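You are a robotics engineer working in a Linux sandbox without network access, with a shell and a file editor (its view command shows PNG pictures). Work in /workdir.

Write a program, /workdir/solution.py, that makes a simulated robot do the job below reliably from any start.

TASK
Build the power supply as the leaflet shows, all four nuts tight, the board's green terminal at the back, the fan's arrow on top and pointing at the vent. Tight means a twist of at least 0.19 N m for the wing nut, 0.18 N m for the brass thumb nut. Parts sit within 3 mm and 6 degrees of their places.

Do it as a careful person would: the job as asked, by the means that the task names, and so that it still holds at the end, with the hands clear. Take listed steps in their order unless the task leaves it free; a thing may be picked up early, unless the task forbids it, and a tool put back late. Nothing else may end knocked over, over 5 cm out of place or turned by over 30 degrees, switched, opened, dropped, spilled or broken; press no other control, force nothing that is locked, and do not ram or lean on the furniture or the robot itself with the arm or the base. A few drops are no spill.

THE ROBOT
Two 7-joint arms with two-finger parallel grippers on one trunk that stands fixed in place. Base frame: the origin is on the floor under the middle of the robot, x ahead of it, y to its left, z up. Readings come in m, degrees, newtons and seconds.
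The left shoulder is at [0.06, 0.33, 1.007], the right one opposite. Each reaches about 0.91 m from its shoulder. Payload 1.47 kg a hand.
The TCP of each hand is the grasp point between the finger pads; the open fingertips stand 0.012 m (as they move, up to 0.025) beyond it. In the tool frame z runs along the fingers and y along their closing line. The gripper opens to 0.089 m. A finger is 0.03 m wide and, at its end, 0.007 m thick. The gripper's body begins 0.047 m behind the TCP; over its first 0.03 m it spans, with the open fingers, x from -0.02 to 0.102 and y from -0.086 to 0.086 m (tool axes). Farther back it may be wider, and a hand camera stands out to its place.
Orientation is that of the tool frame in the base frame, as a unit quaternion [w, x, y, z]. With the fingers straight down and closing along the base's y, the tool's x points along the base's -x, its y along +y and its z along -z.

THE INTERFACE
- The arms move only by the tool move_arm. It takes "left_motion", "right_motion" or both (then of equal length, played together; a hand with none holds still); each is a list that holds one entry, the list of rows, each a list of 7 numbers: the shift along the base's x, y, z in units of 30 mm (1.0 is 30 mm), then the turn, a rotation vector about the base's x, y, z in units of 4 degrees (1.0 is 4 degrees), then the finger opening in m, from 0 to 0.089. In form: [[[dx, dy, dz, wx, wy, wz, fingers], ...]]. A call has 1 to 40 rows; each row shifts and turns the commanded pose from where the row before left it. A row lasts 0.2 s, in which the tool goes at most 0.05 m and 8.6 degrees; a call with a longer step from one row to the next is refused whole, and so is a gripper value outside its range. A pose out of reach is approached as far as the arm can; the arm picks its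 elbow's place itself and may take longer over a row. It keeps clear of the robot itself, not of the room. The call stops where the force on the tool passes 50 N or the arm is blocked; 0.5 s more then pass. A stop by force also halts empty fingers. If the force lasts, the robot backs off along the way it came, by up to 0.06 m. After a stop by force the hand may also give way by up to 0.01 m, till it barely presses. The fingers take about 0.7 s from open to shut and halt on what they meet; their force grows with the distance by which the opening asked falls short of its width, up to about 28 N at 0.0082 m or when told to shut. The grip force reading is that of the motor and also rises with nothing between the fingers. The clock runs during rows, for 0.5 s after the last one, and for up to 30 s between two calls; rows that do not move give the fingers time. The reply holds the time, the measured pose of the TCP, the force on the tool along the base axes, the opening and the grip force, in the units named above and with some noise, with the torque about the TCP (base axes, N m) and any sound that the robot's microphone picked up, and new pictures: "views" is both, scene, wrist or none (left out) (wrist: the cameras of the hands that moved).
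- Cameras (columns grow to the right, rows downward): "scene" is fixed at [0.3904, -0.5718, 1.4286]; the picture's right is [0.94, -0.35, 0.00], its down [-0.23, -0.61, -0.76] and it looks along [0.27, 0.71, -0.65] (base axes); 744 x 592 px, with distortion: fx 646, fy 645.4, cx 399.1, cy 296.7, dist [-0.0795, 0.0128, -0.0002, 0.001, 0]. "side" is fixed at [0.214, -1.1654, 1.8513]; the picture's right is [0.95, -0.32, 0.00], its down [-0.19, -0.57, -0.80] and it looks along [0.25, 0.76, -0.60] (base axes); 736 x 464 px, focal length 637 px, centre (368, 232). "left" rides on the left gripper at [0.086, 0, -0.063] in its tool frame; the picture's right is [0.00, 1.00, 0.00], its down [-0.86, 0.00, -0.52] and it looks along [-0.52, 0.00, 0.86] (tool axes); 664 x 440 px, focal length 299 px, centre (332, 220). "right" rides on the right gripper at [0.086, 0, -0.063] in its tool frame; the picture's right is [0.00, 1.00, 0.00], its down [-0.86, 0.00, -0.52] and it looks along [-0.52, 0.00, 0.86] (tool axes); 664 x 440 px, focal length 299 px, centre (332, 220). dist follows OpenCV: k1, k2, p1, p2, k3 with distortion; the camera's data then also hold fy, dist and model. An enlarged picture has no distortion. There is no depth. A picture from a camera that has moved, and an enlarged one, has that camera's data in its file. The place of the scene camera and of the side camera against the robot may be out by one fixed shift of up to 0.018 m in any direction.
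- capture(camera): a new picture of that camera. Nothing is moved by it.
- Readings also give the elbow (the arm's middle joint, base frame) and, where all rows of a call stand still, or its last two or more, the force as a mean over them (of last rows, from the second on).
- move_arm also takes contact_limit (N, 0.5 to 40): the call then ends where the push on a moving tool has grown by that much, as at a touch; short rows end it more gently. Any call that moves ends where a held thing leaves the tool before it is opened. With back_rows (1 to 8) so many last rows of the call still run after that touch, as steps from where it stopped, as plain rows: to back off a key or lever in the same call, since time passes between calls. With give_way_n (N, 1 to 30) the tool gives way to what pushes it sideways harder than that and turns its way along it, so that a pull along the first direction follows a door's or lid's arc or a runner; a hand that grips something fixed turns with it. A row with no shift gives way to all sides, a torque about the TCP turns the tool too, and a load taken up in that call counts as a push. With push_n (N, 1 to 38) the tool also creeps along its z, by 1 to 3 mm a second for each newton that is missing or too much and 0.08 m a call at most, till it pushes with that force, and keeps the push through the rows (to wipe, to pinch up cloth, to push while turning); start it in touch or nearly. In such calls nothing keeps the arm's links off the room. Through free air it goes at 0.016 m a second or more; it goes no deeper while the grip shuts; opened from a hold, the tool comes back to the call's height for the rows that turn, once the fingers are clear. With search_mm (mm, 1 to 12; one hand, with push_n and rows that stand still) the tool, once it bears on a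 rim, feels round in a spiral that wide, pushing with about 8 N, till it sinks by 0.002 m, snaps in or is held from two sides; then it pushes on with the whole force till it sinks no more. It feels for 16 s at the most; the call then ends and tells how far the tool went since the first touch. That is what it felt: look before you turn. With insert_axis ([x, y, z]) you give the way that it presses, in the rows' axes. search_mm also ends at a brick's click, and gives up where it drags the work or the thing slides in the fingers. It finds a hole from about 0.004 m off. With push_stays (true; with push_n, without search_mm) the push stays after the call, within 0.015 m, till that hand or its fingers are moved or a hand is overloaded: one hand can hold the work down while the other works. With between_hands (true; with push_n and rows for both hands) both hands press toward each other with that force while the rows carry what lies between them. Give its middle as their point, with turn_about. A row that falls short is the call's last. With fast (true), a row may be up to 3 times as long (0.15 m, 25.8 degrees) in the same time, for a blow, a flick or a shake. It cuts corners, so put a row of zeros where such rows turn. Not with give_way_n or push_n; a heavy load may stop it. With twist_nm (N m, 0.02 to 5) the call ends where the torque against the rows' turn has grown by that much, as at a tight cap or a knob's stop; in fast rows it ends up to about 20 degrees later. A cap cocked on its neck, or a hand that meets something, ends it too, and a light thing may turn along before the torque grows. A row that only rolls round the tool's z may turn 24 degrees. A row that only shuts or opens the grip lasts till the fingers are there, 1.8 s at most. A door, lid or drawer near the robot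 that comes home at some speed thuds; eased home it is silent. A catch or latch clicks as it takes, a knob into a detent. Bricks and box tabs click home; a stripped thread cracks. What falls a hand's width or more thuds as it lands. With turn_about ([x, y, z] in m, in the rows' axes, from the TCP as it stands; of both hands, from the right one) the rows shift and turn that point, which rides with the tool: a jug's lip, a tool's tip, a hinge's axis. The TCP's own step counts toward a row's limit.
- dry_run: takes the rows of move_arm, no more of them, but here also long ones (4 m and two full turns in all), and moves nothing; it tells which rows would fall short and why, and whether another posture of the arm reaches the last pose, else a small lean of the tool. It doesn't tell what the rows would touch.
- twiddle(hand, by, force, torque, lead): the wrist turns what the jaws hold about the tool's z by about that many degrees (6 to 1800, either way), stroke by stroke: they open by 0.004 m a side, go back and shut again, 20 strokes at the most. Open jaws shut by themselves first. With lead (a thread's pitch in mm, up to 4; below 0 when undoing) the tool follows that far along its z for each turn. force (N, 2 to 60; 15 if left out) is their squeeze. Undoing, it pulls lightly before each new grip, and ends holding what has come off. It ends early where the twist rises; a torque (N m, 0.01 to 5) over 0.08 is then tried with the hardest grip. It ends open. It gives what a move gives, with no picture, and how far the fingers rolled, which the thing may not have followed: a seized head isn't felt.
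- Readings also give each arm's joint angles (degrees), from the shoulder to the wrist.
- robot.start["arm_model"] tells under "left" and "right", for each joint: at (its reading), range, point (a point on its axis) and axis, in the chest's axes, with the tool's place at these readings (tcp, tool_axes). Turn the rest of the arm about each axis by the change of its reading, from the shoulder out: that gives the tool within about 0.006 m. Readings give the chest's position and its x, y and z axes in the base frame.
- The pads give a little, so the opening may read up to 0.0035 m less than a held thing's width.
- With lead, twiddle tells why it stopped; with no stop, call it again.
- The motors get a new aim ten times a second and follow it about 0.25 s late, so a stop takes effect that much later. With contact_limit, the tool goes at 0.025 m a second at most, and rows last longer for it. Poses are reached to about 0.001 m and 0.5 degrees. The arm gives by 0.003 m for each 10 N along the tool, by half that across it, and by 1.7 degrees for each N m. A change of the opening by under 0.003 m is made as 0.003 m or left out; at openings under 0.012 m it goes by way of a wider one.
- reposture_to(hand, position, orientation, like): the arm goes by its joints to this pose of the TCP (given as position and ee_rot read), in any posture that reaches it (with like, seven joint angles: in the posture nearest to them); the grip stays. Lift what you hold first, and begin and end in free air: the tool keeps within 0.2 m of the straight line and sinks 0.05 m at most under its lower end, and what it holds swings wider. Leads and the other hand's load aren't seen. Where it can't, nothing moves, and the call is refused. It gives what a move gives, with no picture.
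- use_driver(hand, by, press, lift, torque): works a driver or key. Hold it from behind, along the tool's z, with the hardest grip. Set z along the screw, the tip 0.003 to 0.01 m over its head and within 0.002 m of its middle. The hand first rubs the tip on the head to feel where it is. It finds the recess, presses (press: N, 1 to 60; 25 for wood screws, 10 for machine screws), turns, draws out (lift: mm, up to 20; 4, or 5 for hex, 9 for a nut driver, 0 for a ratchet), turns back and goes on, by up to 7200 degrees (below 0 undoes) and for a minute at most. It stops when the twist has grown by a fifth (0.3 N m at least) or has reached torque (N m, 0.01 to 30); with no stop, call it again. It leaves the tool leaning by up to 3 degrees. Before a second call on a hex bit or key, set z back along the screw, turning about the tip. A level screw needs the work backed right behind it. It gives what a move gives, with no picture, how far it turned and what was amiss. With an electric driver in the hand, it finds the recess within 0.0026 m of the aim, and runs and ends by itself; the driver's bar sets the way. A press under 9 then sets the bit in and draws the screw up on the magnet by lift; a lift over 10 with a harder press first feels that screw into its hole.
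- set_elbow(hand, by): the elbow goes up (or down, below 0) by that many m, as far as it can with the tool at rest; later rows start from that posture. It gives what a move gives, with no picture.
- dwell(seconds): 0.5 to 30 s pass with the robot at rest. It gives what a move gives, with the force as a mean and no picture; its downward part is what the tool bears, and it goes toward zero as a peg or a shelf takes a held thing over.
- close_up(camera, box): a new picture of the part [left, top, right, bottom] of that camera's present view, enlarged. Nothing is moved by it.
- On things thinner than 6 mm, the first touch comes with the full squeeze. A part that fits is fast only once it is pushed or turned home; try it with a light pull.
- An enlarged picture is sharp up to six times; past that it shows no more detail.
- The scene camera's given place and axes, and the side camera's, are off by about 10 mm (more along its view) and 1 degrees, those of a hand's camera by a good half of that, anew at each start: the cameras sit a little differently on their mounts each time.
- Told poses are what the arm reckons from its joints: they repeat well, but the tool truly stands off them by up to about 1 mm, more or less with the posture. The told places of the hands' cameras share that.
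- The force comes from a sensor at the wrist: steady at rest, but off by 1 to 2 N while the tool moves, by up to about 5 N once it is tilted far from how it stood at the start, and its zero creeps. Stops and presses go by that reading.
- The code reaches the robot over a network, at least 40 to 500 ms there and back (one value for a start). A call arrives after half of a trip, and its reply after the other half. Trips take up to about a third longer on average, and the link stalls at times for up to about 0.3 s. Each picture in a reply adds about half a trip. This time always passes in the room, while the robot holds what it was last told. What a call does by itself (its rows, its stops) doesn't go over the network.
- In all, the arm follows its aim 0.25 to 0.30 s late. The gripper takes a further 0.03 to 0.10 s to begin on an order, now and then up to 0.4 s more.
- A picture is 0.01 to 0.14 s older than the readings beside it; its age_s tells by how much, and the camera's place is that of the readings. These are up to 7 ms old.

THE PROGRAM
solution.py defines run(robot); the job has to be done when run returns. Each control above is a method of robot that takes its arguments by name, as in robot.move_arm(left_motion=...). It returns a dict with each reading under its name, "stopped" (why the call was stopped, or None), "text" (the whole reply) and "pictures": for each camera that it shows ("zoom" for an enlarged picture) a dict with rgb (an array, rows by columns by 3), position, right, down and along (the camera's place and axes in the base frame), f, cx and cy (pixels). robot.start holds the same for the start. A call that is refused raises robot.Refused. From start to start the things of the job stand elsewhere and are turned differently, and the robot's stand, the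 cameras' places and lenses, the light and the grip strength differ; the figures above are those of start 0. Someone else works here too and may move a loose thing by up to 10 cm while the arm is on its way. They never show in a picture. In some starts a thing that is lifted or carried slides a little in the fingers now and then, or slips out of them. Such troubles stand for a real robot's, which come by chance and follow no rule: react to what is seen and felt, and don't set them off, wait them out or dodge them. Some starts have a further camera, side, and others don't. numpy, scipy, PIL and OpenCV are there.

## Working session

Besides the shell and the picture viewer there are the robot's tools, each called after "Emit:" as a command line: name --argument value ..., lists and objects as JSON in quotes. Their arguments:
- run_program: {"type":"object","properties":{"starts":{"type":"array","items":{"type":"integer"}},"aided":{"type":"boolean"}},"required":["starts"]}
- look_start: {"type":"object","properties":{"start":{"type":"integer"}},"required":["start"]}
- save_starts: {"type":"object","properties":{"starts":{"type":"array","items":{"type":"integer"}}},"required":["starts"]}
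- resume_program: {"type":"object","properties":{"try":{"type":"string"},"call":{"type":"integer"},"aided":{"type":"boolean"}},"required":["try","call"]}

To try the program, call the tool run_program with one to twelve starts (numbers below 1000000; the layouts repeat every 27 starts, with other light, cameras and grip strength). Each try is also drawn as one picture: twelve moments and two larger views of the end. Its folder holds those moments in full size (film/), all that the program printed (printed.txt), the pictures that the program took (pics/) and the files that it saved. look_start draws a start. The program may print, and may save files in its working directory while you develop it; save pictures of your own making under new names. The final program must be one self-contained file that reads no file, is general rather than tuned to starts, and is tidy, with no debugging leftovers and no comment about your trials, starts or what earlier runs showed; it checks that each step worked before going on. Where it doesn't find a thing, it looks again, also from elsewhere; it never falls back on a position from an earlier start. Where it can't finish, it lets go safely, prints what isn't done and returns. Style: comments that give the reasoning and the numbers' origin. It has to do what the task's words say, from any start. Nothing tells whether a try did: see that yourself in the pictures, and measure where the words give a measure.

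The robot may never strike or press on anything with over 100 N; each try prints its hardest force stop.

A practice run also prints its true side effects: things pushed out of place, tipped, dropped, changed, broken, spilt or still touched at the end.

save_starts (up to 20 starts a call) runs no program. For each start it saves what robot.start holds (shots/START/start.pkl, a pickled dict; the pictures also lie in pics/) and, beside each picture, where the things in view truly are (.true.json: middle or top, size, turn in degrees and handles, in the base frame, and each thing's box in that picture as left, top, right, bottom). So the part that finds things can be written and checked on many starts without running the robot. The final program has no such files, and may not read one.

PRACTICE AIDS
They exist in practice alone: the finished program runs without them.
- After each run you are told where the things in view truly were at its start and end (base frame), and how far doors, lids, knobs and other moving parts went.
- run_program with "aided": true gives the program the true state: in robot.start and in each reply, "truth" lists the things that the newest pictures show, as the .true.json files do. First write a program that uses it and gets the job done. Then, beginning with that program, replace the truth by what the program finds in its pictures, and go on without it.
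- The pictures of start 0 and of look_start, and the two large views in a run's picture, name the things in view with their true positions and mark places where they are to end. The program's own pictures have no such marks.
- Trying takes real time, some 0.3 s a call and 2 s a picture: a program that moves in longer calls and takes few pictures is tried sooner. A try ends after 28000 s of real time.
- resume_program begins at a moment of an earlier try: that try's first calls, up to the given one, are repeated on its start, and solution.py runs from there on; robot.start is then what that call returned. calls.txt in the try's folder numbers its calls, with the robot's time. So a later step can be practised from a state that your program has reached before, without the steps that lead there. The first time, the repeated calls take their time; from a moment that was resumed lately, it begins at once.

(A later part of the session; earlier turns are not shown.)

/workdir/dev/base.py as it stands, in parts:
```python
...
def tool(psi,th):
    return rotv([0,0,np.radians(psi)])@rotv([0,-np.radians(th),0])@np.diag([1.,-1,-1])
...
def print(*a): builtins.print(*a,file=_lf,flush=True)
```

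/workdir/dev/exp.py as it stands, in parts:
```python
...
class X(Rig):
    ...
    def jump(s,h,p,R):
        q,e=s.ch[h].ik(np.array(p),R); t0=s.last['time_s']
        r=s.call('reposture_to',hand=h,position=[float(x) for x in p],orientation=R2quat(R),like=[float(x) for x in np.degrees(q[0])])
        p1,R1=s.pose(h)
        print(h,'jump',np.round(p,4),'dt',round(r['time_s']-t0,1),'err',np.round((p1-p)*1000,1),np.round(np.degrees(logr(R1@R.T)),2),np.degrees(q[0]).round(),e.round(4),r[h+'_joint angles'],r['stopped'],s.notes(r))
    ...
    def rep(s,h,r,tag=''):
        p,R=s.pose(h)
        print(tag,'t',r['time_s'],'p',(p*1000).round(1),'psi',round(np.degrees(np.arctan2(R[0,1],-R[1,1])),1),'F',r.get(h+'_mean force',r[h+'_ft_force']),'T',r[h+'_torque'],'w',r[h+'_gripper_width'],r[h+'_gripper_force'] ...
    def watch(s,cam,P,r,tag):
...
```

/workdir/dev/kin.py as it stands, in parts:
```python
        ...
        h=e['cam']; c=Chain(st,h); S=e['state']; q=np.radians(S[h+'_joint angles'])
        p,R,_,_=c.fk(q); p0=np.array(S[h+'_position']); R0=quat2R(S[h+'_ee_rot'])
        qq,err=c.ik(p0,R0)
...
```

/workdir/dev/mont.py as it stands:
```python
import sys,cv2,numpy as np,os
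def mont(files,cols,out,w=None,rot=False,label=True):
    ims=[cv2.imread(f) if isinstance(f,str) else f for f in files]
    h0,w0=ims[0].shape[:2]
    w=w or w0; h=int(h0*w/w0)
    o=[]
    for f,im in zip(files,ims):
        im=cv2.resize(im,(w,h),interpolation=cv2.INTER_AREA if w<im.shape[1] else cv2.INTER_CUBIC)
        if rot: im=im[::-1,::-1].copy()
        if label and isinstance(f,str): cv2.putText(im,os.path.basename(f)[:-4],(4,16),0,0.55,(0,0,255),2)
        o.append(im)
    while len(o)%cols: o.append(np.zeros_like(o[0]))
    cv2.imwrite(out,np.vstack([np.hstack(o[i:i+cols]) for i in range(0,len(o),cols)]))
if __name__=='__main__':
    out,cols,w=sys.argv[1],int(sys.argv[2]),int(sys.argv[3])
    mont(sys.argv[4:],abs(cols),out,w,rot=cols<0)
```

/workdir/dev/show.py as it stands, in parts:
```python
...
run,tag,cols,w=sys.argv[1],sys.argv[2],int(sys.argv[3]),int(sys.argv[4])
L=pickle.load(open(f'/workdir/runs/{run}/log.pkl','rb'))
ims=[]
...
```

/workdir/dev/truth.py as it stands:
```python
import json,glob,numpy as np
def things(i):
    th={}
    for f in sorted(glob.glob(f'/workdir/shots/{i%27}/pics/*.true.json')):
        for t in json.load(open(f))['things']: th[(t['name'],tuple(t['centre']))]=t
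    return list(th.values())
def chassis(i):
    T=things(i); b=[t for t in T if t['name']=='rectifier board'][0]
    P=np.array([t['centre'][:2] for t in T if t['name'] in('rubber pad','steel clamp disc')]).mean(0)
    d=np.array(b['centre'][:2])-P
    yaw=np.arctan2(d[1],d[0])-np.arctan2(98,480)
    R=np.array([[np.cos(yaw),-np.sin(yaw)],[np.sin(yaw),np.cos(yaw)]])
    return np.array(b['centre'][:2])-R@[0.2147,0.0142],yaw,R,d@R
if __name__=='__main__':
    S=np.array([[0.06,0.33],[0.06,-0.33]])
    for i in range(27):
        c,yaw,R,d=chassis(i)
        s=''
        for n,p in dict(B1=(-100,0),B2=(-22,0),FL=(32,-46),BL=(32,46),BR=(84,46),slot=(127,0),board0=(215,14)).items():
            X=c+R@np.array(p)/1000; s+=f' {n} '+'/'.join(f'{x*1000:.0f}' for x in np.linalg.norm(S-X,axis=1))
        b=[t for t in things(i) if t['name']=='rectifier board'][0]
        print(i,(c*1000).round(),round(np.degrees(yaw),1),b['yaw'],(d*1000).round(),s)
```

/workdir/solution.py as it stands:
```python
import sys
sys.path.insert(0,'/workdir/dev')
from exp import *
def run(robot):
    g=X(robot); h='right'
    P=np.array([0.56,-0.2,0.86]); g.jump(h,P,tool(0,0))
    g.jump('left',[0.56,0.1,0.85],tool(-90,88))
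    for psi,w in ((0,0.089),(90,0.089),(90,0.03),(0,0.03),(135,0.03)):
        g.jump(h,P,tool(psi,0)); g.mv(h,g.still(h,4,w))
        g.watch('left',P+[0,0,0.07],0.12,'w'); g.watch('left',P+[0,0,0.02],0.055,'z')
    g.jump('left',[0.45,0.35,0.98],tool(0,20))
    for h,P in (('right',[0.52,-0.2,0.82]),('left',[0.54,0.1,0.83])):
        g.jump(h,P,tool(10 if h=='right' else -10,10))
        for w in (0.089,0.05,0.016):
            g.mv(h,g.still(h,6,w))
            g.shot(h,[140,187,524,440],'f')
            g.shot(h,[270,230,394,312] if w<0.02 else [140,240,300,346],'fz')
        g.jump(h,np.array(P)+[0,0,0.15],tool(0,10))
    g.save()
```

```bash
mkdir -p /workdir/src; cd /workdir/src; cat > a_geometry.py <<'E'
import itertools

import cv2
import numpy as np
from numpy.linalg import inv, norm
from scipy.spatial import ConvexHull
from scipy.spatial.transform import Rotation

# ---------------------------------------------------------------------------
# Geometry. Millimetres and degrees throughout; a pose is a 4 x 4 matrix.
# ---------------------------------------------------------------------------

X, Y, Z = np.eye(3)


def frame(shift=(0, 0, 0), turn=(0, 0, 0)):
    """The pose with this origin, turned by this rotation vector."""
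    pose = np.eye(4)
    pose[:3, :3] = cv2.Rodrigues(np.radians(np.array(turn, float)))[0]
    pose[:3, 3] = shift
    return pose


def turn_of(pose):
    """The rotation vector of a pose, or of each in a stack."""
    return Rotation.from_matrix(pose[..., :3, :3]).as_rotvec(degrees=True)


def placed(pose, points):
    return np.asarray(points) @ pose[:3, :3].T + pose[:3, 3]


def turned_about(point, turn):
    """The motion that turns space about a point."""
    return frame(point, turn) @ frame(-np.asarray(point))


def angle_between(a, b):
    return np.degrees(np.arctan2(norm(np.cross(a, b), axis=-1), np.sum(a * b, axis=-1)))


def azimuth(vector):
    return np.degrees(np.arctan2(vector[..., 1], vector[..., 0]))


def wrapped(angle, period=360):
    return (angle + period / 2) % period - period / 2


def ring(radius, z, centre=(0, 0), corners=36):
    a = np.arange(corners) * 2 * np.pi / corners
    return np.c_[centre[0] + radius * np.cos(a), centre[1] + radius * np.sin(a), np.full(corners, z)]


def lathe(profile, centre=(0, 0), corners=36):
    """Corners of a solid of revolution with this (radius, height) profile."""
    return np.vstack([ring(r, z, centre, corners) for r, z in profile])


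def box(xs, ys, zs):
    return np.array(list(itertools.product(xs, ys, zs)), float)


class Shape:
    """Convex solids, and outlines (holes, prints) drawn on them, as points along their edges."""

    def __init__(self, solids, outlines=(), step=1.5):
        self.solids = solids
        self.planes, edges = [], []
        for corners in solids:
            hull = ConvexHull(corners)
            normals = hull.equations[:, :3]
            self.planes.append(np.unique(hull.equations.round(4), axis=0))
            for i, k in np.ndindex(hull.neighbors.shape):
                j, triangle = hull.neighbors[i, k], corners[hull.simplices[i]]
                if j > i and normals[i] @ normals[j] < 0.9999:
                    edges.append((triangle[k - 1], triangle[k - 2], normals[i], normals[j], 0))
        for corners, normal in outlines:
            edges += [(a, b, normal, normal, 1) for a, b in zip(corners, np.roll(corners, 1, axis=0))]
        start, end, left, right, drawn = map(np.array, zip(*edges))
        counts = np.ceil(norm(end - start, axis=1) / step).astype(int)
        edge = np.repeat(np.arange(len(edges)), counts)
        self.strides = ((end - start) / counts[:, None])[edge]
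        self.points = start[edge] + self.strides * np.concatenate([np.arange(n) + 0.5 for n in counts])[:, None]
        self.left, self.right = left[edge], right[edge]
        # Facets that only stand in for a round surface meet at under 35 degrees.
        self.sharp = (drawn[edge] > 0) | (angle_between(self.left, self.right) > 35)
        self.all_planes = np.vstack(self.planes)
        self.first_plane = np.cumsum([0] + [len(p) for p in self.planes[:-1]])
        self.middle = (self.points.min(0) + self.points.max(0)) / 2
        self.radius = norm(self.points - self.middle, axis=1).max()

    def hides(self, points, eye, grow):
        """Which points lie behind or inside the solids, grown by a margin, as seen from the eye."""
        normals, offsets = self.all_planes[:, :3], self.all_planes[:, 3] - grow
        here = points @ normals.T + offsets
        fall = here - (normals @ eye + offsets) + 1e-9
        crossing = here / fall
        enters = np.maximum.reduceat(np.where(fall > 0, crossing, 0), self.first_plane, axis=1)
        leaves = np.minimum.reduceat(np.where(fall < 0, crossing, 1), self.first_plane, axis=1)
        return (np.maximum(enters, 0) < np.minimum(leaves, 1)).any(axis=1)

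    def contour(self, eye):
        """Indices of the points that show as an edge from there, and which of them are on the skyline."""
        rays = eye - self.points
        left, right = (rays * self.left).sum(1) > 0, (rays * self.right).sum(1) > 0
        index = np.flatnonzero((left != right) | (left & self.sharp))
        index = index[~self.hides(self.points[index], eye, -0.3)]
        return index, (left != right)[index]
E
cat > b_models.py <<'E'


# ---------------------------------------------------------------------------
# The kit, measured by fitting these outlines to enlarged pictures.
# ---------------------------------------------------------------------------

TABLE_Z, MAT_Z, FLOOR_Z = 740.0, 752.0, 762.0

# Chassis frame: origin in the middle of its floor, x toward the vent, y to the back.
BOLTS = [(-100, 0), (-22, 0)]
PLAIN_STUDS = [(32, 46), (84, -46)]
THREADED_STUDS = [(84, 46), (32, -46)]


def chassis_shape(hx=141, hy=75, wall=3, wall_h=26, vent_h=62, under=4, bolt_h=44, plain_h=20.5, thr_h=23,
                  b1=-100, b2=-22, s1=32, s2=84, sy=46, r=3, tip=1.8, ch=1.2, gx=113, gy=33.5, gt=3, gl=24, gh=34):
    solids = [box((-hx - wall, hx + wall), (-hy - wall, hy + wall), (-under, 0)),
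              box((-hx - wall, -hx), (-hy - wall, hy + wall), (0, wall_h)),
              box((hx, hx + wall), (-hy - wall, hy + wall), (0, vent_h))]
    for side in (-1, 1):
        solids += [box((-hx - wall, hx + wall), (side * hy, side * (hy + wall)), (0, wall_h)),
                   box((gx, hx), (side * gy, side * (gy - gt)), (0, gh)),
                   box((gx, gx + gt), (side * gy, side * gl), (0, gh))]
    for centre, top in (((b1, 0), bolt_h), ((b2, 0), bolt_h), ((s1, sy), plain_h), ((s2, -sy), plain_h),
                        ((s2, sy), thr_h), ((s1, -sy), thr_h)):
        solids.append(lathe([(r, -1), (r, top - ch), (tip, top)], centre, 16))
    return Shape(solids, step=3)
E
cat > c_vision.py <<'E'


# ---------------------------------------------------------------------------
# Vision: shapes are laid over the pictures and moved until their edges agree.
# ---------------------------------------------------------------------------

# The hand camera in its tool frame, from the robot's description.
CAMERA_MOUNT = np.array([[0, -0.8562, -0.5166, 86], [1, 0, 0, 0], [0, -0.5166, 0.8562, -63], [0, 0, 0, 1]])


class Estimate:
    """A pose to be fitted, with the spread (mm, degrees; its own axes) of what is known beforehand."""

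    def __init__(self, pose, shift, turn, shape=None):
        self.pose, self.prior, self.shape = pose.copy(), pose.copy(), shape
        self.spread = np.r_[np.broadcast_to(shift, 3), np.broadcast_to(turn, 3)]


class View:
    """A hand camera's picture. The camera stands at tool @ slack @ mount."""

    def __init__(self, picture, tool, slack, mount, screens):
        self.rgb, self.f = picture['rgb'], picture['f']
        # Pixel centres lie half a pixel inside the picture's edges.
        self.centre = np.array([picture['cx'], picture['cy']]) - 0.5
        self.size = np.array(self.rgb.shape[1::-1])
        self.tool, self.slack, self.mount, self.screens = tool, slack, mount, screens
        self.levels = {}

    @property
    def camera(self):
        return self.tool @ self.slack.pose @ self.mount.pose

    def project(self, points):
        local = placed(inv(self.camera), points)
        depth = np.maximum(local[..., 2], 1)
        return self.centre + self.f * local[..., :2] / depth[..., None], depth

    def on_level(self, pixels, z):
        """Where the rays through these pixels meet the level plane at that height."""
        camera = self.camera
        rays = (np.asarray(pixels) - self.centre) / self.f @ camera[:3, :2].T + camera[:3, 2]
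        return camera[:3, 3] + rays * (z - camera[2, 3]) / rays[..., 2:]

    def inside(self, pixels, margin=3):
        return ((pixels > margin) & (pixels < self.size - 1 - margin)).all(axis=-1)

    def blurred(self, stride):
        octave = int(np.log2(max(stride, 1)) + 0.5)
        if octave not in self.levels:
            self.levels[octave] = cv2.GaussianBlur(self.rgb.astype(np.float32), (0, 0), 0.7 * 2 ** octave)
        return self.levels[octave]

    def contour(self, shape, pose):
        """The shape's edge points in sight: in its own frame, as pixels, their normals, lengths and weights."""
        eye = self.camera[:3, 3]
        index, skyline = shape.contour(placed(inv(pose), eye))
        points = shape.points[index]
        world = placed(pose, points)
        pixels, depth = self.project(world)
        along = self.project(placed(pose, points + shape.strides[index]))[0] - pixels
        length = norm(along, axis=1) + 1e-9
        keep = self.inside(pixels) & (depth > 20)
        for screen, screen_pose in self.screens:
            if screen is not shape or norm(screen_pose[:3, 3] - pose[:3, 3]) > shape.radius:
                into = inv(screen_pose)
                keep[keep] = ~screen.hides(placed(into, world[keep]), placed(into, eye), 0.7)
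        normals = along[:, ::-1] * (1, -1) / length[:, None]
        # An edge between two faces of one colour may not show, so it counts less than the skyline.
        weights = length * depth / self.f * np.where(skyline, 1.0, 0.5)
        return points[keep], pixels[keep], normals[keep], depth[keep] / self.f, weights[keep]

    def edges_near(self, pixels, normals, reach):
        """For each point, the offset along its normal to the likeliest edge within reach, and its clarity."""
        stride = max(1.0, reach / 6)
        half = int(np.ceil(reach / stride)) + 2
        steps = np.arange(-half, half + 1) * stride
        across = normals[:, None, None] * steps[:, None]
        along = (normals[:, ::-1] * (1, -1))[:, None, None] * (np.arange(-1, 2) * stride)[:, None, None]
        grid = (pixels[:, None, None] + across + along).astype(np.float32).reshape(len(pixels), -1, 2)
        patch = cv2.remap(self.blurred(stride), grid, None, cv2.INTER_LINEAR, borderMode=cv2.BORDER_REPLICATE)
        patch = patch.reshape(len(pixels), 3, -1, 3)
        rise = norm((patch[:, :, 2:] - patch[:, :, :-2]).mean(1), axis=-1)
        drift = norm(patch[:, 2, 1:-1] - patch[:, 0, 1:-1], axis=-1)
        before, peak, after = rise[:, :-2], rise[:, 1:-1], rise[:, 2:]
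        # Grain gives steps of up to 5 grey levels; a true edge runs along the model's.
        clarity = np.clip((peak - 1.5 * drift[:, 1:-1] - 4) / 12, 0, 1) * (peak >= before) * (peak >= after)
        merit = clarity * peak ** 0.4 * np.exp(-(steps[2:-2] / reach) ** 2)
        best = np.arange(len(pixels)), merit.argmax(axis=1)
        between = (before - after)[best] / np.minimum(2 * (before + after - 2 * peak)[best], -1e-3)
        return steps[2:-2][best[1]] + np.clip(between, -0.5, 0.5) * stride, clarity[best]

    def match(self, body, reach):
        """Pairs the body's edge points with the picture's edges within reach (mm, but a pixel and a half at least)."""
        points, pixels, normals, scale, weights = self.contour(body.shape, body.pose)
        if len(points) < 5:
            return None
        reach = max(reach / np.median(scale), 1.5)
        offsets, clarity = self.edges_near(pixels, normals, reach)
        return dict(points=points, found=pixels + normals * offsets[:, None], normals=normals, scale=scale,
                    weights=weights, clarity=clarity, offsets=offsets, reach=reach)


def fit(body, views, free=(), reaches=(3, 1.5, 0.8, 0.4)):
    """Moves the body, and any free camera estimates, till the edges agree (robust Gauss-Newton)."""
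    unknowns = [body, *free]
    for reach in reaches:
        matches = [(view, match) for view in views if (match := view.match(body, reach))]
        for _ in range(3):
            stiffness = np.diag(np.concatenate([e.spread ** -2.0 for e in unknowns]))
            strays = [inv(e.pose) @ e.prior for e in unknowns]
            pull = stiffness @ np.concatenate([np.r_[s[:3, 3], turn_of(s)] for s in strays])
            for view, match in matches:
                world = placed(body.pose, match['points'])
                pixels, depth = view.project(world)
                normals = match['normals']
                misses = ((match['found'] - pixels) * normals).sum(1)
                # The direction in space, per pixel, in which each point must move to cross its edge.
                slopes = np.c_[normals, -((pixels - view.centre) * normals).sum(1) / view.f]
                slopes = slopes @ view.camera[:3, :3].T * (view.f / depth)[:, None]
                frames = {body: (body.pose, 1), view.mount: (view.camera, -1),
                          view.slack: (view.tool @ view.slack.pose, -1)}
                jacobian = np.zeros((len(world), len(unknowns), 6))
                for i, unknown in enumerate(unknowns):
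                    if unknown in frames:
                        pose, sign = frames[unknown]
                        twists = np.radians(np.cross(world - pose[:3, 3], slopes))
                        jacobian[:, i] = sign * np.c_[slopes @ pose[:3, :3], twists @ pose[:3, :3]]
                jacobian = jacobian.reshape(len(world), -1)
                # Edges are good to 0.4 px and the model to 0.15 mm; errors stay alike over some 5 mm of edge.
                variance = 0.4 ** 2 + (0.15 / match['scale']) ** 2
                weights = match['clarity'] * match['weights'] / 5 / variance
                weights = weights / (1 + (3 * misses / match['reach']) ** 2)
                stiffness += jacobian.T @ (jacobian * weights[:, None])
                pull += jacobian.T @ (misses * weights)
            for unknown, step in zip(unknowns, np.linalg.solve(stiffness, pull).reshape(-1, 6)):
                unknown.pose = unknown.pose @ frame(step[:3], step[3:])


def agreement(body, views):
    """The share of the body's edges in sight that the pictures confirm, and the length in sight (mm)."""
    confirmed = total = 0.0
    for view in views:
        if match := view.match(body, 0.6):
            near = np.exp(-(match['offsets'] / match['reach']) ** 2)
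            confirmed += match['weights'] @ (match['clarity'] * near)
            total += match['weights'].sum()
    return confirmed / (total + 1e-6), total
E
cat > /workdir/dev/build.py <<'E'
import glob,sys,re
def source(dev=True):
    s=''.join(open(f).read() for f in sorted(glob.glob('/workdir/src/[a-y]_*.py')))
    if dev: return s
    return '\n'.join(l for l in s.split('\n') if '#DEV' not in l)
if __name__=='__main__':
    mode=sys.argv[1]
    s=source(mode!='final')
    if mode!='final':
        for extra in sys.argv[1:]: s+='\n\n'+open(f'/workdir/dev/{extra}.py').read()
    open('/workdir/solution.py','w').write(s); compile(s,'solution.py','exec'); print(len(s.split('\n')),'lines')
E
cat > /workdir/dev/lib.py <<'E'
import sys,pickle,time,os,glob,json
os.environ.setdefault('OMP_NUM_THREADS','1'); os.environ.setdefault('OPENBLAS_NUM_THREADS','1')
sys.path.insert(0,'/workdir/dev')
import build
for _f in sorted(glob.glob('/workdir/src/[a-y]_*.py')): exec(compile(open(_f).read(),_f,'exec'))
from mont import mont
np.set_printoptions(precision=2,suppress=True,linewidth=170)
def overlay(view,bodies,up=1,label='',crop=None,found=False):
    im=cv2.resize(view.rgb[...,::-1],None,fx=up,fy=up,interpolation=cv2.INTER_CUBIC); allp=[]
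    for b in bodies:
        m=view.match(b,0.6)
        if not m: continue
        px=m['found']-m['normals']*m['offsets'][:,None]; allp.append(px)
        q=m['clarity']*np.exp(-(m['offsets']/m['reach'])**2)
        for p,n,c in zip(px,m['normals'],q):
            t=n[::-1]*(1,-1)*2; a=((p+.5)*up-.5+t)*16; bb=((p+.5)*up-.5-t)*16
            cv2.line(im,tuple(int(x) for x in a),tuple(int(x) for x in bb),(0,0,255) if c<.3 else (255,0,255) if c<.6 else (255,255,0),1,cv2.LINE_AA,4)
    if crop and allp:
        P=np.vstack(allp)*up; c=(P.min(0)+P.max(0))/2; r=(P.max(0)-P.min(0)).max()*crop/2+4
        s=400/(2*r); im=cv2.warpAffine(im,np.array([[s,0,200-s*c[0]],[0,s,200-s*c[1]]]),(400,400),flags=cv2.INTER_AREA if s<1 else cv2.INTER_LINEAR)
    elif crop: im=cv2.resize(im,(400,400))
    cv2.putText(im,label,(4,18),0,0.55,(0,0,255),2)
    return im
def told(p):
    T=np.eye(4); T[:3,:3]=Rotation.from_matrix(np.c_[p['right'],p['down'],p['along']]).as_matrix(); T[:3,3]=np.array(p['position'])*1000; return T
def load_old(run,mode='cam'):
    L=pickle.load(open(f'/workdir/runs/{run}/log.pkl','rb')); mounts={h:Estimate(CAMERA_MOUNT,8,0.7) for h in('left','right')}; V=[]; last=None
    for i,e in enumerate(L):
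        if e['cam'] not in mounts: continue
        T=told(e['pic'])@inv(CAMERA_MOUNT)
        if mode=='tcp': T[:3,3]=np.array(e['state'][e['cam']+'_position'])*1000
        if last is None or norm(T-last)>0.5: slack=Estimate(np.eye(4),0.5,0.1)
        last=T
        scr=[(gripper_shape(round(e['state'][e['cam']+'_gripper_width']*1000)),T)] if 'gripper_shape' in globals() else []
        v=View(e['pic'],T,slack,mounts[e['cam']],scr); v.tag=e['tag']; v.i=i; v.hand=e['cam']; v.state=e['state']; V.append(v)
    return V,mounts
def pv(T): return np.r_[T[:3,3],turn_of(T)]
E
cat >> b_models.py <<'E'


def fingertip(opening):
    """How far the tips stand beyond the TCP: the 55 mm links swing, giving 12 mm open and 25 mm shut."""
    return np.sqrt(55 ** 2 - (opening / 2 - 9) ** 2) - 29.9


def gripper_shape(opening):
    half, tip = opening / 2, fingertip(opening)
    solids = [np.vstack([box((-27, 27), (-53, 53), (-47,)), box((-38, 38), (-53, 53), (-150,))]),  # body
              box((27, 113), (-16, 16), (-66, -110)),  # camera on its stalk
              box((-59, -27), (-18, 18), (-82, -150)),  # connector box
              lathe([(52, -150), (52, -300)], corners=12)]  # wrist
    for side in (-1, 1):
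        solids += [np.vstack([box((-13, 13), (side * half, side * (half + 7)), (tip,)),
                              box((-16, 16), (side * half, side * (half + 7)), (tip - 3, tip - 42))]),  # plate
                   np.vstack([box((-10, 10), (side * (half + 7),), (tip - 3,)),
                              box((-10, 10), (side * (half + 1), side * (half + 14)), (tip - 10, tip - 42))]),  # rib
                   np.vstack([box((-16, 16), (side * half, side * (half + 19)), (tip - 40, tip - 52)),
                              box((-16, 16), (side * (half + 20), side * (62 + 0.57 * half)), (tip - 68, tip - 85))])]
    return Shape(solids, step=3)
E
cat > /workdir/dev/t1.py <<'E'
from lib import *
import truth
V,mounts=load_old('006_start0',sys.argv[1])
c,yaw,_,_=truth.chassis(0)
mounts['left'].pose=CAMERA_MOUNT@frame((-8.85,-.9,-.3),np.degrees([.0029,-.0008,-.0032]))
mounts['right'].pose=CAMERA_MOUNT@frame((-3.2,2.9,-7.3),np.degrees([.0015,.0101,-.0012]))
ch=Estimate(frame((*(c*1000),762),(0,0,np.degrees(yaw))),(20,20,2),(.1,.1,5),chassis_shape())
vs=[v for v in V if v.tag in('full','slot','studs','bolts') and v.i not in(68,72,76)]
free=list(mounts.values())+list({v.slack:1 for v in vs})
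t=time.time(); fit(ch,vs,free); print(time.time()-t, pv(ch.pose),agreement(ch,vs))
for m in mounts.values(): print(pv(inv(CAMERA_MOUNT)@m.pose))
S=np.array([pv(s.pose) for s in free[2:]]); print(S, S.std(0))
mont([overlay(v,[ch],1,str(v.i)) for v in vs if v.i in(7,21,15,22,23,24,29,81,80)],3,'/tmp/a.png')
E
cd /workdir/dev; python t1.py tcp; python t1.py cam
```

```text
3.861422061920166 [710.47  70.58 761.63  -0.22  -0.02 -87.73] (np.float64(0.5215556941656619), np.float64(58344.58799209463))
[-8.99 -0.07  1.75 -0.03 -0.09 -0.79]
[-1.18 -1.58 -0.24 -0.21  0.1  -0.52]
[[ 0.01  0.21 -1.44 -0.37  0.04 -0.34]
 [-0.4  -0.62 -2.1  -0.13  0.2  -0.04]
 [-0.86 -0.12  2.2   0.38 -0.27  0.28]
 [ 1.07 -0.07 -0.46  0.06 -0.26  0.06]
 [-0.34  0.25 -0.2  -0.37  0.15 -0.11]
 [-0.86  0.68  1.59  0.48  0.    0.23]
 [-1.02 -0.54 -0.04  0.16  0.35  0.  ]
 [ 1.23  0.5   1.22 -0.14  0.01 -0.05]
 [ 1.17 -0.33 -0.75 -0.06 -0.24 -0.04]
 [-0.87 -0.05 -0.52  0.13 -0.22 -0.02]
 [-1.51  0.61 -0.48  0.12  0.42 -0.09]
 [-0.17 -0.04  0.48 -0.06  0.11 -0.04]
 [ 0.66  0.24  0.16 -0.07  0.05  0.05]
 [ 1.89 -0.77  0.38 -0.11 -0.36  0.09]] [1.   0.44 1.1  0.23 0.23 0.14]
3.7127952575683594 [707.92  68.72 760.41   0.38  -0.21 -88.63] (np.float64(0.3994838564509524), np.float64(57850.45390322192))
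[-8.51 -0.42  1.33 -0.06  0.04  0.07]
[-2.43  1.33 -0.04  0.01  0.42  0.28]
[[ 0.18 -1.12 -0.59  0.09  0.05  0.01]
 [ 0.35 -1.01 -1.03 -0.14  0.28  0.16]
 [ 0.12  0.55  0.2   0.09  0.01 -0.02]
 [ 0.5  -0.76 -0.29  0.01 -0.01 -0.11]
 [-1.32  0.94 -0.09  0.51  0.21 -0.01]
 [ 0.03 -0.25  0.43 -0.18 -0.16  0.02]
 [-0.13 -0.02  0.46 -0.15 -0.13  0.09]
 [-0.35  2.37  0.26 -0.22 -0.14 -0.02]
 [ 0.6  -0.72  0.65 -0.02 -0.11 -0.11]
 [-0.3   0.08  0.34  0.21  0.12  0.  ]
 [-0.54  0.14  0.04 -0.01 -0.03  0.2 ]
 [ 0.31  1.21 -1.02  0.04 -0.12 -0.08]
 [ 0.57 -0.51  0.19  0.03  0.05  0.04]
 [-0.04 -0.95  0.46 -0.27 -0.02 -0.16]] [0.5  0.96 0.53 0.19 0.13 0.1 ]
```

View /tmp/a.png

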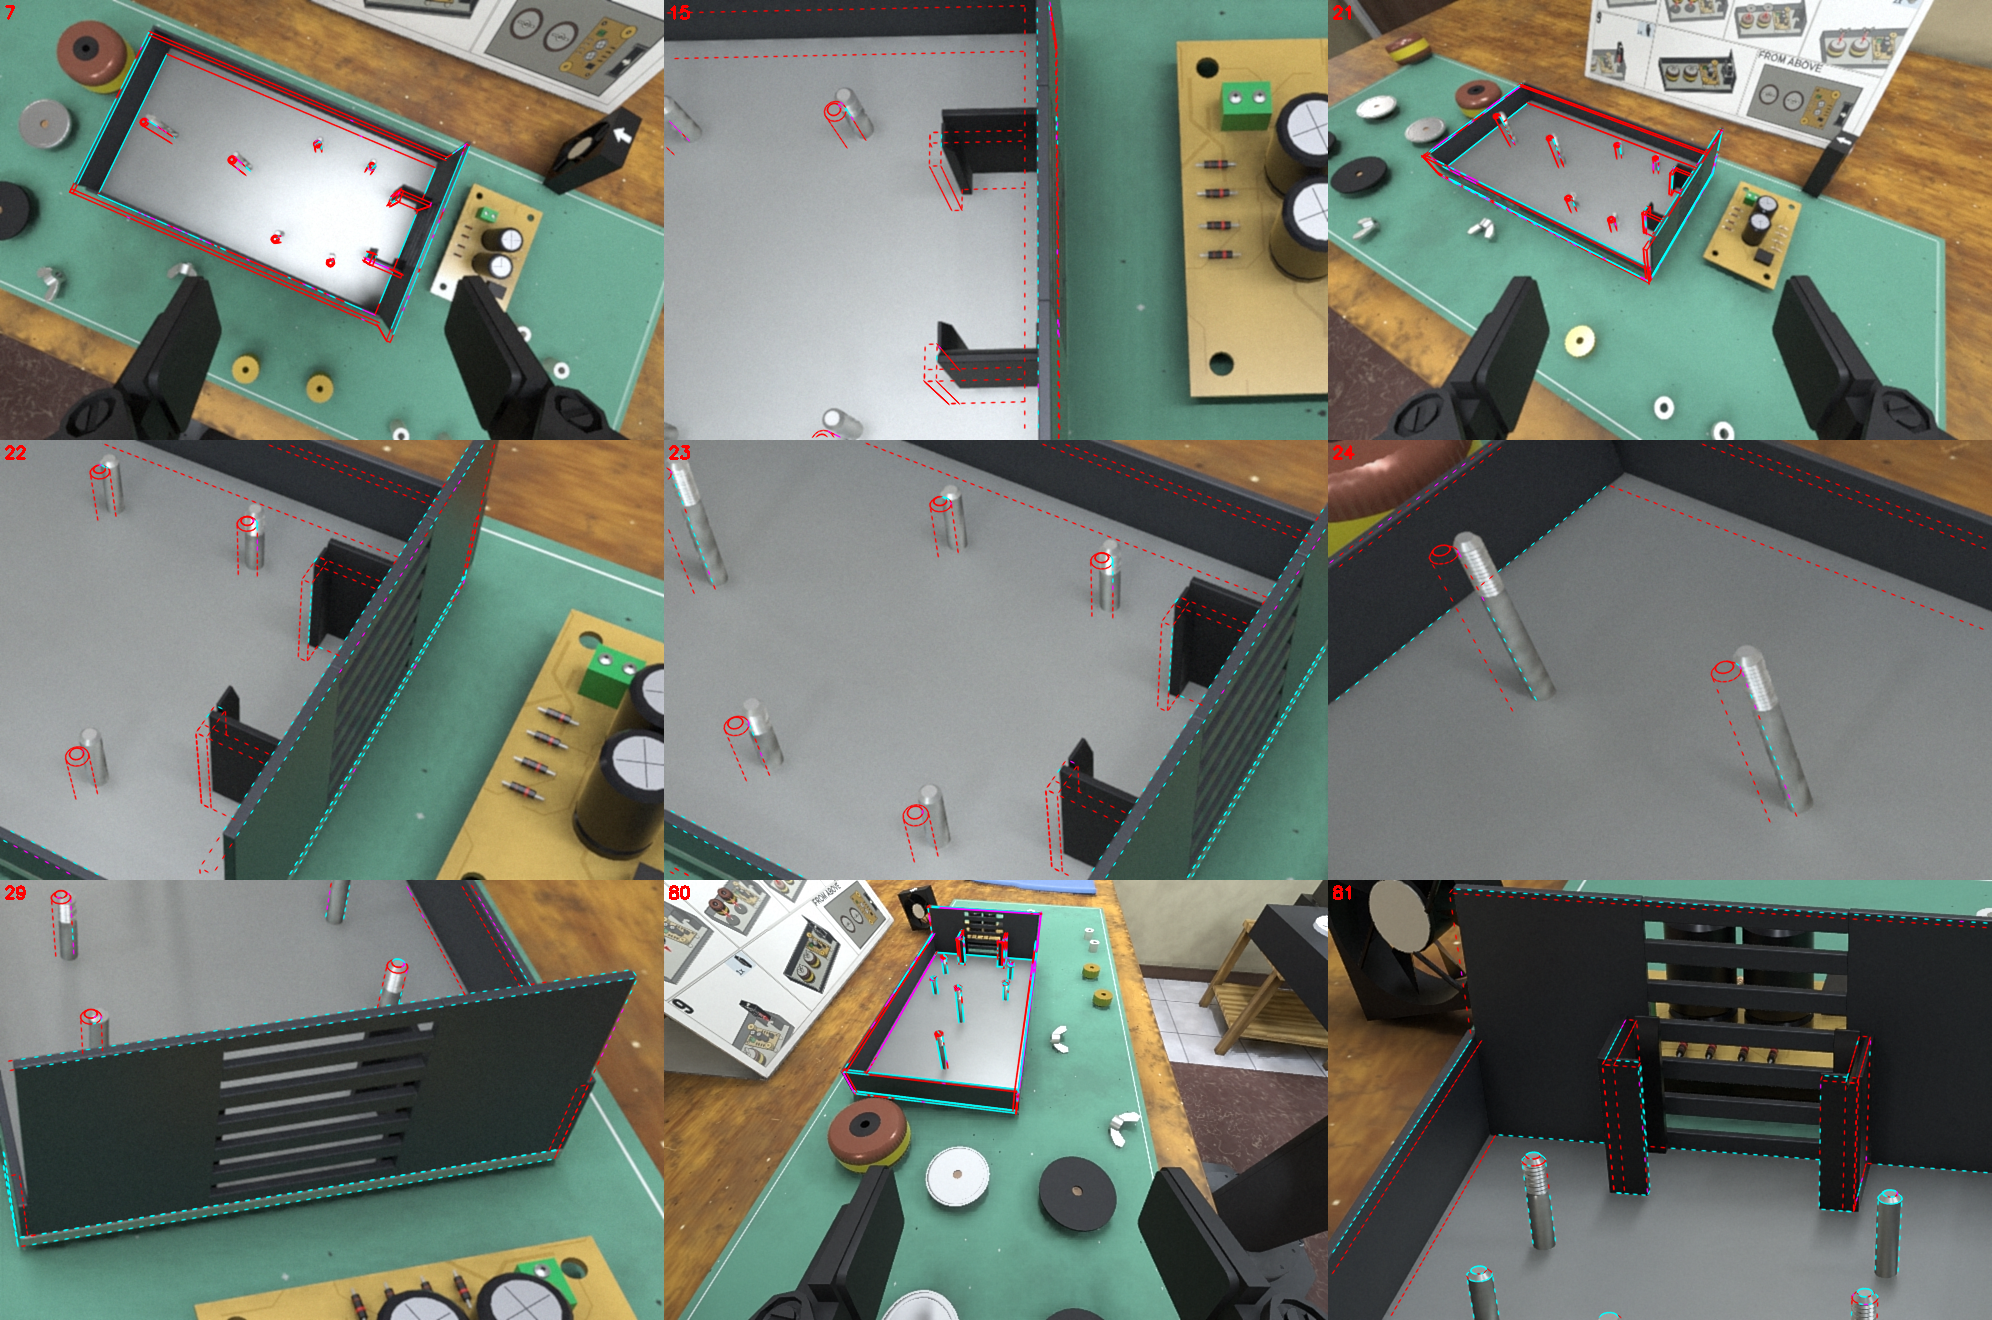

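```bash
cd /workdir/dev; ls -la /tmp/cal.pkl; cp /tmp/cal.pkl /workdir/dev/cal.pkl; tail -30 ba.py; python - <<'E'
from lib import *
C=pickle.load(open('cal.pkl','rb'))
print(C[0].keys(),C[0]['pic'].keys())
E
```

```text
-rw-r--r-- 1 agent agent 99156119 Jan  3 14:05 /tmp/cal.pkl
        for k in range(N):
            h=x[6*hand[k]:6*hand[k]+6]; e=x[12+6*k:18+6*k]
            out.append((c0[k]+R0[k]@h[:3]+e[:3],rotv(e[3:])@R0[k]@rotv(h[3:])))
        return out
    def res(x,M,sp,sr,full=False):
        C=cams(x); r=[]
        for i,j,a,b in M:
            g,t1,t2=tri(C[i][0],rays(pics[i],C[i][1],a),C[j][0],rays(pics[j],C[j][1],b))
            r.append((g/np.hypot(t1,t2)*299,t1,t2))
        if full: return r
        e=x[12:].reshape(-1,6)
        return np.concatenate([q[0] for q in r]+[(e[:,:3]/sp).ravel()*0.3,(e[:,3:]/sr).ravel()*0.3])
    x=np.zeros(12+6*N)
    for thr,sp,sr in((12,1e-5,1e-5),(3,1e-5,1e-5),(1.5,1e-5,1e-5),(1.5,7e-4,1e-5),(0.8,7e-4,1e-3),(0.8,7e-4,1e-3)):
        r=res(x,M,1,1,True)
        M2=[]
        for (i,j,a,b),(g,t1,t2) in zip(M,r):
            k=(abs(g)<thr)&(t1>0.12)&(t2>0.12)&(t1<0.7)&(t2<0.7)
            if k.sum()>=6: M2.append((i,j,a[k][:150],b[k][:150]))
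        x=least_squares(res,x,args=(M2,sp,sr),loss='soft_l1',f_scale=0.3,x_scale=1e-3,max_nfev=15).x
        rr=np.concatenate([q[0] for q in res(x,M2,1,1,True)])
        print(thr,len(M2),len(rr),np.median(abs(rr)).round(3),np.round(x[:12]*1000,2))
    print(np.round(x[12:].reshape(-1,6)*1000,2))
    C=cams(x)
    cur={}
    for i,e in enumerate(L):
        for k,(ii,_) in enumerate(E):
            if ii==i: cur=C[k]
        e['c'],e['R']=cur
    pickle.dump(L,open('/tmp/cal.pkl','wb'))
dict_keys(['pic', 'cam', 'tag', 'box', 'state', 'c', 'R']) dict_keys(['position', 'right', 'down', 'along', 'f', 'cx', 'cy', 'age_s', 'rgb'])
```

```bash
cd /workdir/dev; cat >> lib.py <<'E'
from scipy.spatial import cKDTree
def shape_fit(builder,par,names,bodies_views,free=(),reach=0.8,sig=1.0):
    """one Gauss-Newton step on shape parameters jointly with poses; bodies_views: [(body,[views])]"""
    base=builder(**par); D=[]
    for n in names:
        s=builder(**{**par,n:par[n]+0.04})
        f=np.c_[s.points,s.left+s.right]; _,j=cKDTree(f).query(np.c_[base.points,base.left+base.right])
        d=s.points[j]-base.points; t=base.strides/norm(base.strides,axis=1)[:,None]; d-=t*(d*t).sum(1)[:,None]
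        d[norm(d,axis=1)>0.2]=0; D.append(d/0.04)
    D=np.array(D); tree=cKDTree(base.points)
    U=[b for b,_ in bodies_views]+list(free); k=len(names)
    H=np.diag(np.r_[np.full(k,sig**-2.),np.concatenate([e.spread**-2. for e in U])])
    g=H@np.r_[np.zeros(k),np.concatenate([pv(inv(e.pose)@e.prior) for e in U])]
    for body,views in bodies_views:
        body.shape=base
        for view in views:
            m=view.match(body,reach)
            if not m: continue
            world=placed(body.pose,m['points']); px,depth=view.project(world); n=m['normals']; r=m['offsets']
            sl=np.c_[n,-((px-view.centre)*n).sum(1)/view.f]@view.camera[:3,:3].T*(view.f/depth)[:,None]
            fr={body:(body.pose,1),view.mount:(view.camera,-1),view.slack:(view.tool@view.slack.pose,-1)}
            J=np.zeros((len(r),len(U),6))
            for i,u in enumerate(U):
                if u in fr:
                    P,s=fr[u]; J[:,i]=s*np.c_[sl@P[:3,:3],np.radians(np.cross(world-P[:3,3],sl))@P[:3,:3]]
            J=np.c_[(D[:,tree.query(m['points'])[1]]*(sl@body.pose[:3,:3])).sum(2).T,J.reshape(len(r),-1)]
            w=m['clarity']*m['weights']/5/(.16+(.1/m['scale'])**2)/(1+(3*r/m['reach'])**2)
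            H+=J.T@(J*w[:,None]); g+=J.T@(r*w)
    x=np.linalg.solve(H,g); sd=np.sqrt(np.diag(inv(H)))
    for n,d in zip(names,x): par[n]=par[n]+float(d)
    for u,s in zip(U,x[k:].reshape(-1,6)): u.pose=u.pose@frame(s[:3],s[3:])
    base=builder(**par)
    for b,_ in bodies_views: b.shape=base
    return ' '.join(f'{n}={par[n]:.2f}'+('?' if s>.25 else '') for n,s in zip(names,sd))
import inspect
def defaults(f): return {k:v.default for k,v in inspect.signature(f).parameters.items()}
def load_cal(mode='cam'):
    V,mounts=load_old('006_start0',mode); C=pickle.load(open('/workdir/dev/cal.pkl','rb'))
    mounts['left'].pose=CAMERA_MOUNT@frame((-8.85,-.9,-.3),np.degrees([.0029,-.0008,-.0032]))
    mounts['right'].pose=CAMERA_MOUNT@frame((-3.2,2.9,-7.3),np.degrees([.0015,.0101,-.0012]))
    for v in V:
        T=np.eye(4); T[:3,:3]=Rotation.from_matrix(C[v.i]['R']).as_matrix(); T[:3,3]=C[v.i]['c']*1000
        v.slack.pose=inv(v.tool)@T@inv(v.mount.pose)
    return V,mounts
E
cat > t1.py <<'E'
from lib import *
import truth
V,mounts=load_cal(sys.argv[1])
c,yaw,_,_=truth.chassis(0)
ch=Estimate(frame((*(c*1000),762),(0,0,np.degrees(yaw))),(20,20,2),(.01,.01,5),chassis_shape())
vs=[v for v in V if v.tag in('full','slot','studs','bolts') and v.i not in(68,72,76)]
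free=list(mounts.values())+list({v.slack:1 for v in vs})
print(pv(ch.pose))
t=time.time(); fit(ch,vs,(),(8,5,3,2)); print(time.time()-t, pv(ch.pose),agreement(ch,vs))
par=defaults(chassis_shape)
for reach in (3,2,1.5,1): print(shape_fit(chassis_shape,par,list(par),[(ch,vs)],(),reach))
for reach in (1,1,.7,.7,.5,.5): print(shape_fit(chassis_shape,par,list(par),[(ch,vs)],free,reach))
print(pv(ch.pose),agreement(ch,vs))
for m in mounts.values(): print(pv(inv(CAMERA_MOUNT)@m.pose))
S=np.array([pv(s.pose) for s in free[2:]]); print( S.std(0))
mont([overlay(v,[ch],1,str(v.i)) for v in vs if v.i in(7,21,15,22,23,24,29,81,80)],3,'/tmp/a.png')
E
python t1.py cam
```

```text
[710.42  68.08 762.     0.     0.   -88.03]
2.7397377490997314 [710.66  68.27 763.26   0.02  -0.1  -88.62] (np.float64(0.4441159114272261), np.float64(17672.88243376926))
hx=141.76 hy=75.69 wall=2.19 wall_h=26.88 vent_h=62.90 under=3.23 bolt_h=44.29 plain_h=20.74 thr_h=23.36 b1=-99.44 b2=-21.43 s1=32.42 s2=84.32 sy=46.12 r=2.87 tip=1.45 ch=1.26 gx=113.54 gy=34.08 gt=3.09 gl=23.98 gh=34.58
hx=142.12 hy=75.90 wall=1.88 wall_h=27.03 vent_h=63.10 under=3.00 bolt_h=44.24 plain_h=20.86 thr_h=23.40 b1=-99.39 b2=-21.37 s1=32.57 s2=84.45 sy=46.17 r=2.92 tip=1.57 ch=1.44 gx=113.96 gy=34.40 gt=2.88 gl=23.98 gh=34.66
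hx=142.33 hy=76.11 wall=1.67 wall_h=27.08 vent_h=63.17 under=2.61 bolt_h=44.05 plain_h=20.79 thr_h=23.29 b1=-99.40 b2=-21.37 s1=32.64 s2=84.54 sy=46.18 r=2.94 tip=1.76 ch=1.43 gx=114.17 gy=34.60 gt=2.94 gl=24.03 gh=34.69
hx=142.50 hy=76.33 wall=1.49 wall_h=27.06 vent_h=63.21 under=2.19 bolt_h=43.93 plain_h=20.77 thr_h=23.23 b1=-99.48 b2=-21.39 s1=32.66 s2=84.58 sy=46.17 r=2.97 tip=1.88 ch=1.41 gx=114.30 gy=34.71 gt=3.09 gl=24.09 gh=34.69
hx=142.30? hy=76.16 wall=1.15 wall_h=27.05 vent_h=63.05 under=1.68 bolt_h=43.78 plain_h=20.75 thr_h=23.18 b1=-99.24? b2=-21.42 s1=32.51 s2=84.34 sy=45.91 r=2.96 tip=1.90 ch=1.39 gx=114.17? gy=34.65 gt=3.19 gl=24.01 gh=34.64
hx=142.39 hy=76.36 wall=0.89 wall_h=27.13 vent_h=63.15 under=1.43 bolt_h=43.91 plain_h=20.87 thr_h=23.28 b1=-99.13 b2=-21.43 s1=32.43 s2=84.16 sy=45.83 r=2.93 tip=1.87 ch=1.36 gx=114.09 gy=34.59 gt=2.99 gl=24.00 gh=34.84
hx=142.51 hy=76.50 wall=0.59 wall_h=27.25 vent_h=63.26 under=1.30 bolt_h=44.00 plain_h=20.97 thr_h=23.41 b1=-99.01 b2=-21.41 s1=32.40 s2=84.10 sy=45.75 r=2.93 tip=1.86 ch=1.38 gx=114.10 gy=34.57 gt=2.82 gl=23.95 gh=34.99
hx=142.50 hy=76.59 wall=0.34 wall_h=27.25 vent_h=63.31 under=1.27 bolt_h=44.06 plain_h=21.07 thr_h=23.49 b1=-98.93 b2=-21.42 s1=32.36 s2=84.07 sy=45.67 r=2.93 tip=1.83 ch=1.41 gx=114.11 gy=34.51 gt=2.71 gl=23.90 gh=35.07
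hx=142.51 hy=76.73 wall=0.19 wall_h=27.24 vent_h=63.38 under=1.26 bolt_h=44.14 plain_h=21.13 thr_h=23.56 b1=-98.90 b2=-21.44 s1=32.33 s2=84.10 sy=45.66 r=2.93 tip=1.83 ch=1.41 gx=114.13 gy=34.51 gt=2.64 gl=23.87 gh=35.12
hx=142.61 hy=76.86 wall=0.10 wall_h=27.25 vent_h=63.46 under=1.22 bolt_h=44.22 plain_h=21.18 thr_h=23.61 b1=-98.92 b2=-21.42 s1=32.37 s2=84.16 sy=45.69 r=2.94 tip=1.82 ch=1.41 gx=114.21 gy=34.54 gt=2.59 gl=23.87 gh=35.16
[706.36  67.95 759.55   0.02  -0.01 -88.75] (np.float64(0.5017821879488444), np.float64(71620.06999343159))
[-8.46  0.43  3.56  0.06  0.26  0.19]
[-1.59  1.84  1.82 -0.44  0.04  0.26]
[0.9  1.19 1.3  0.32 0.28 0.27]
```

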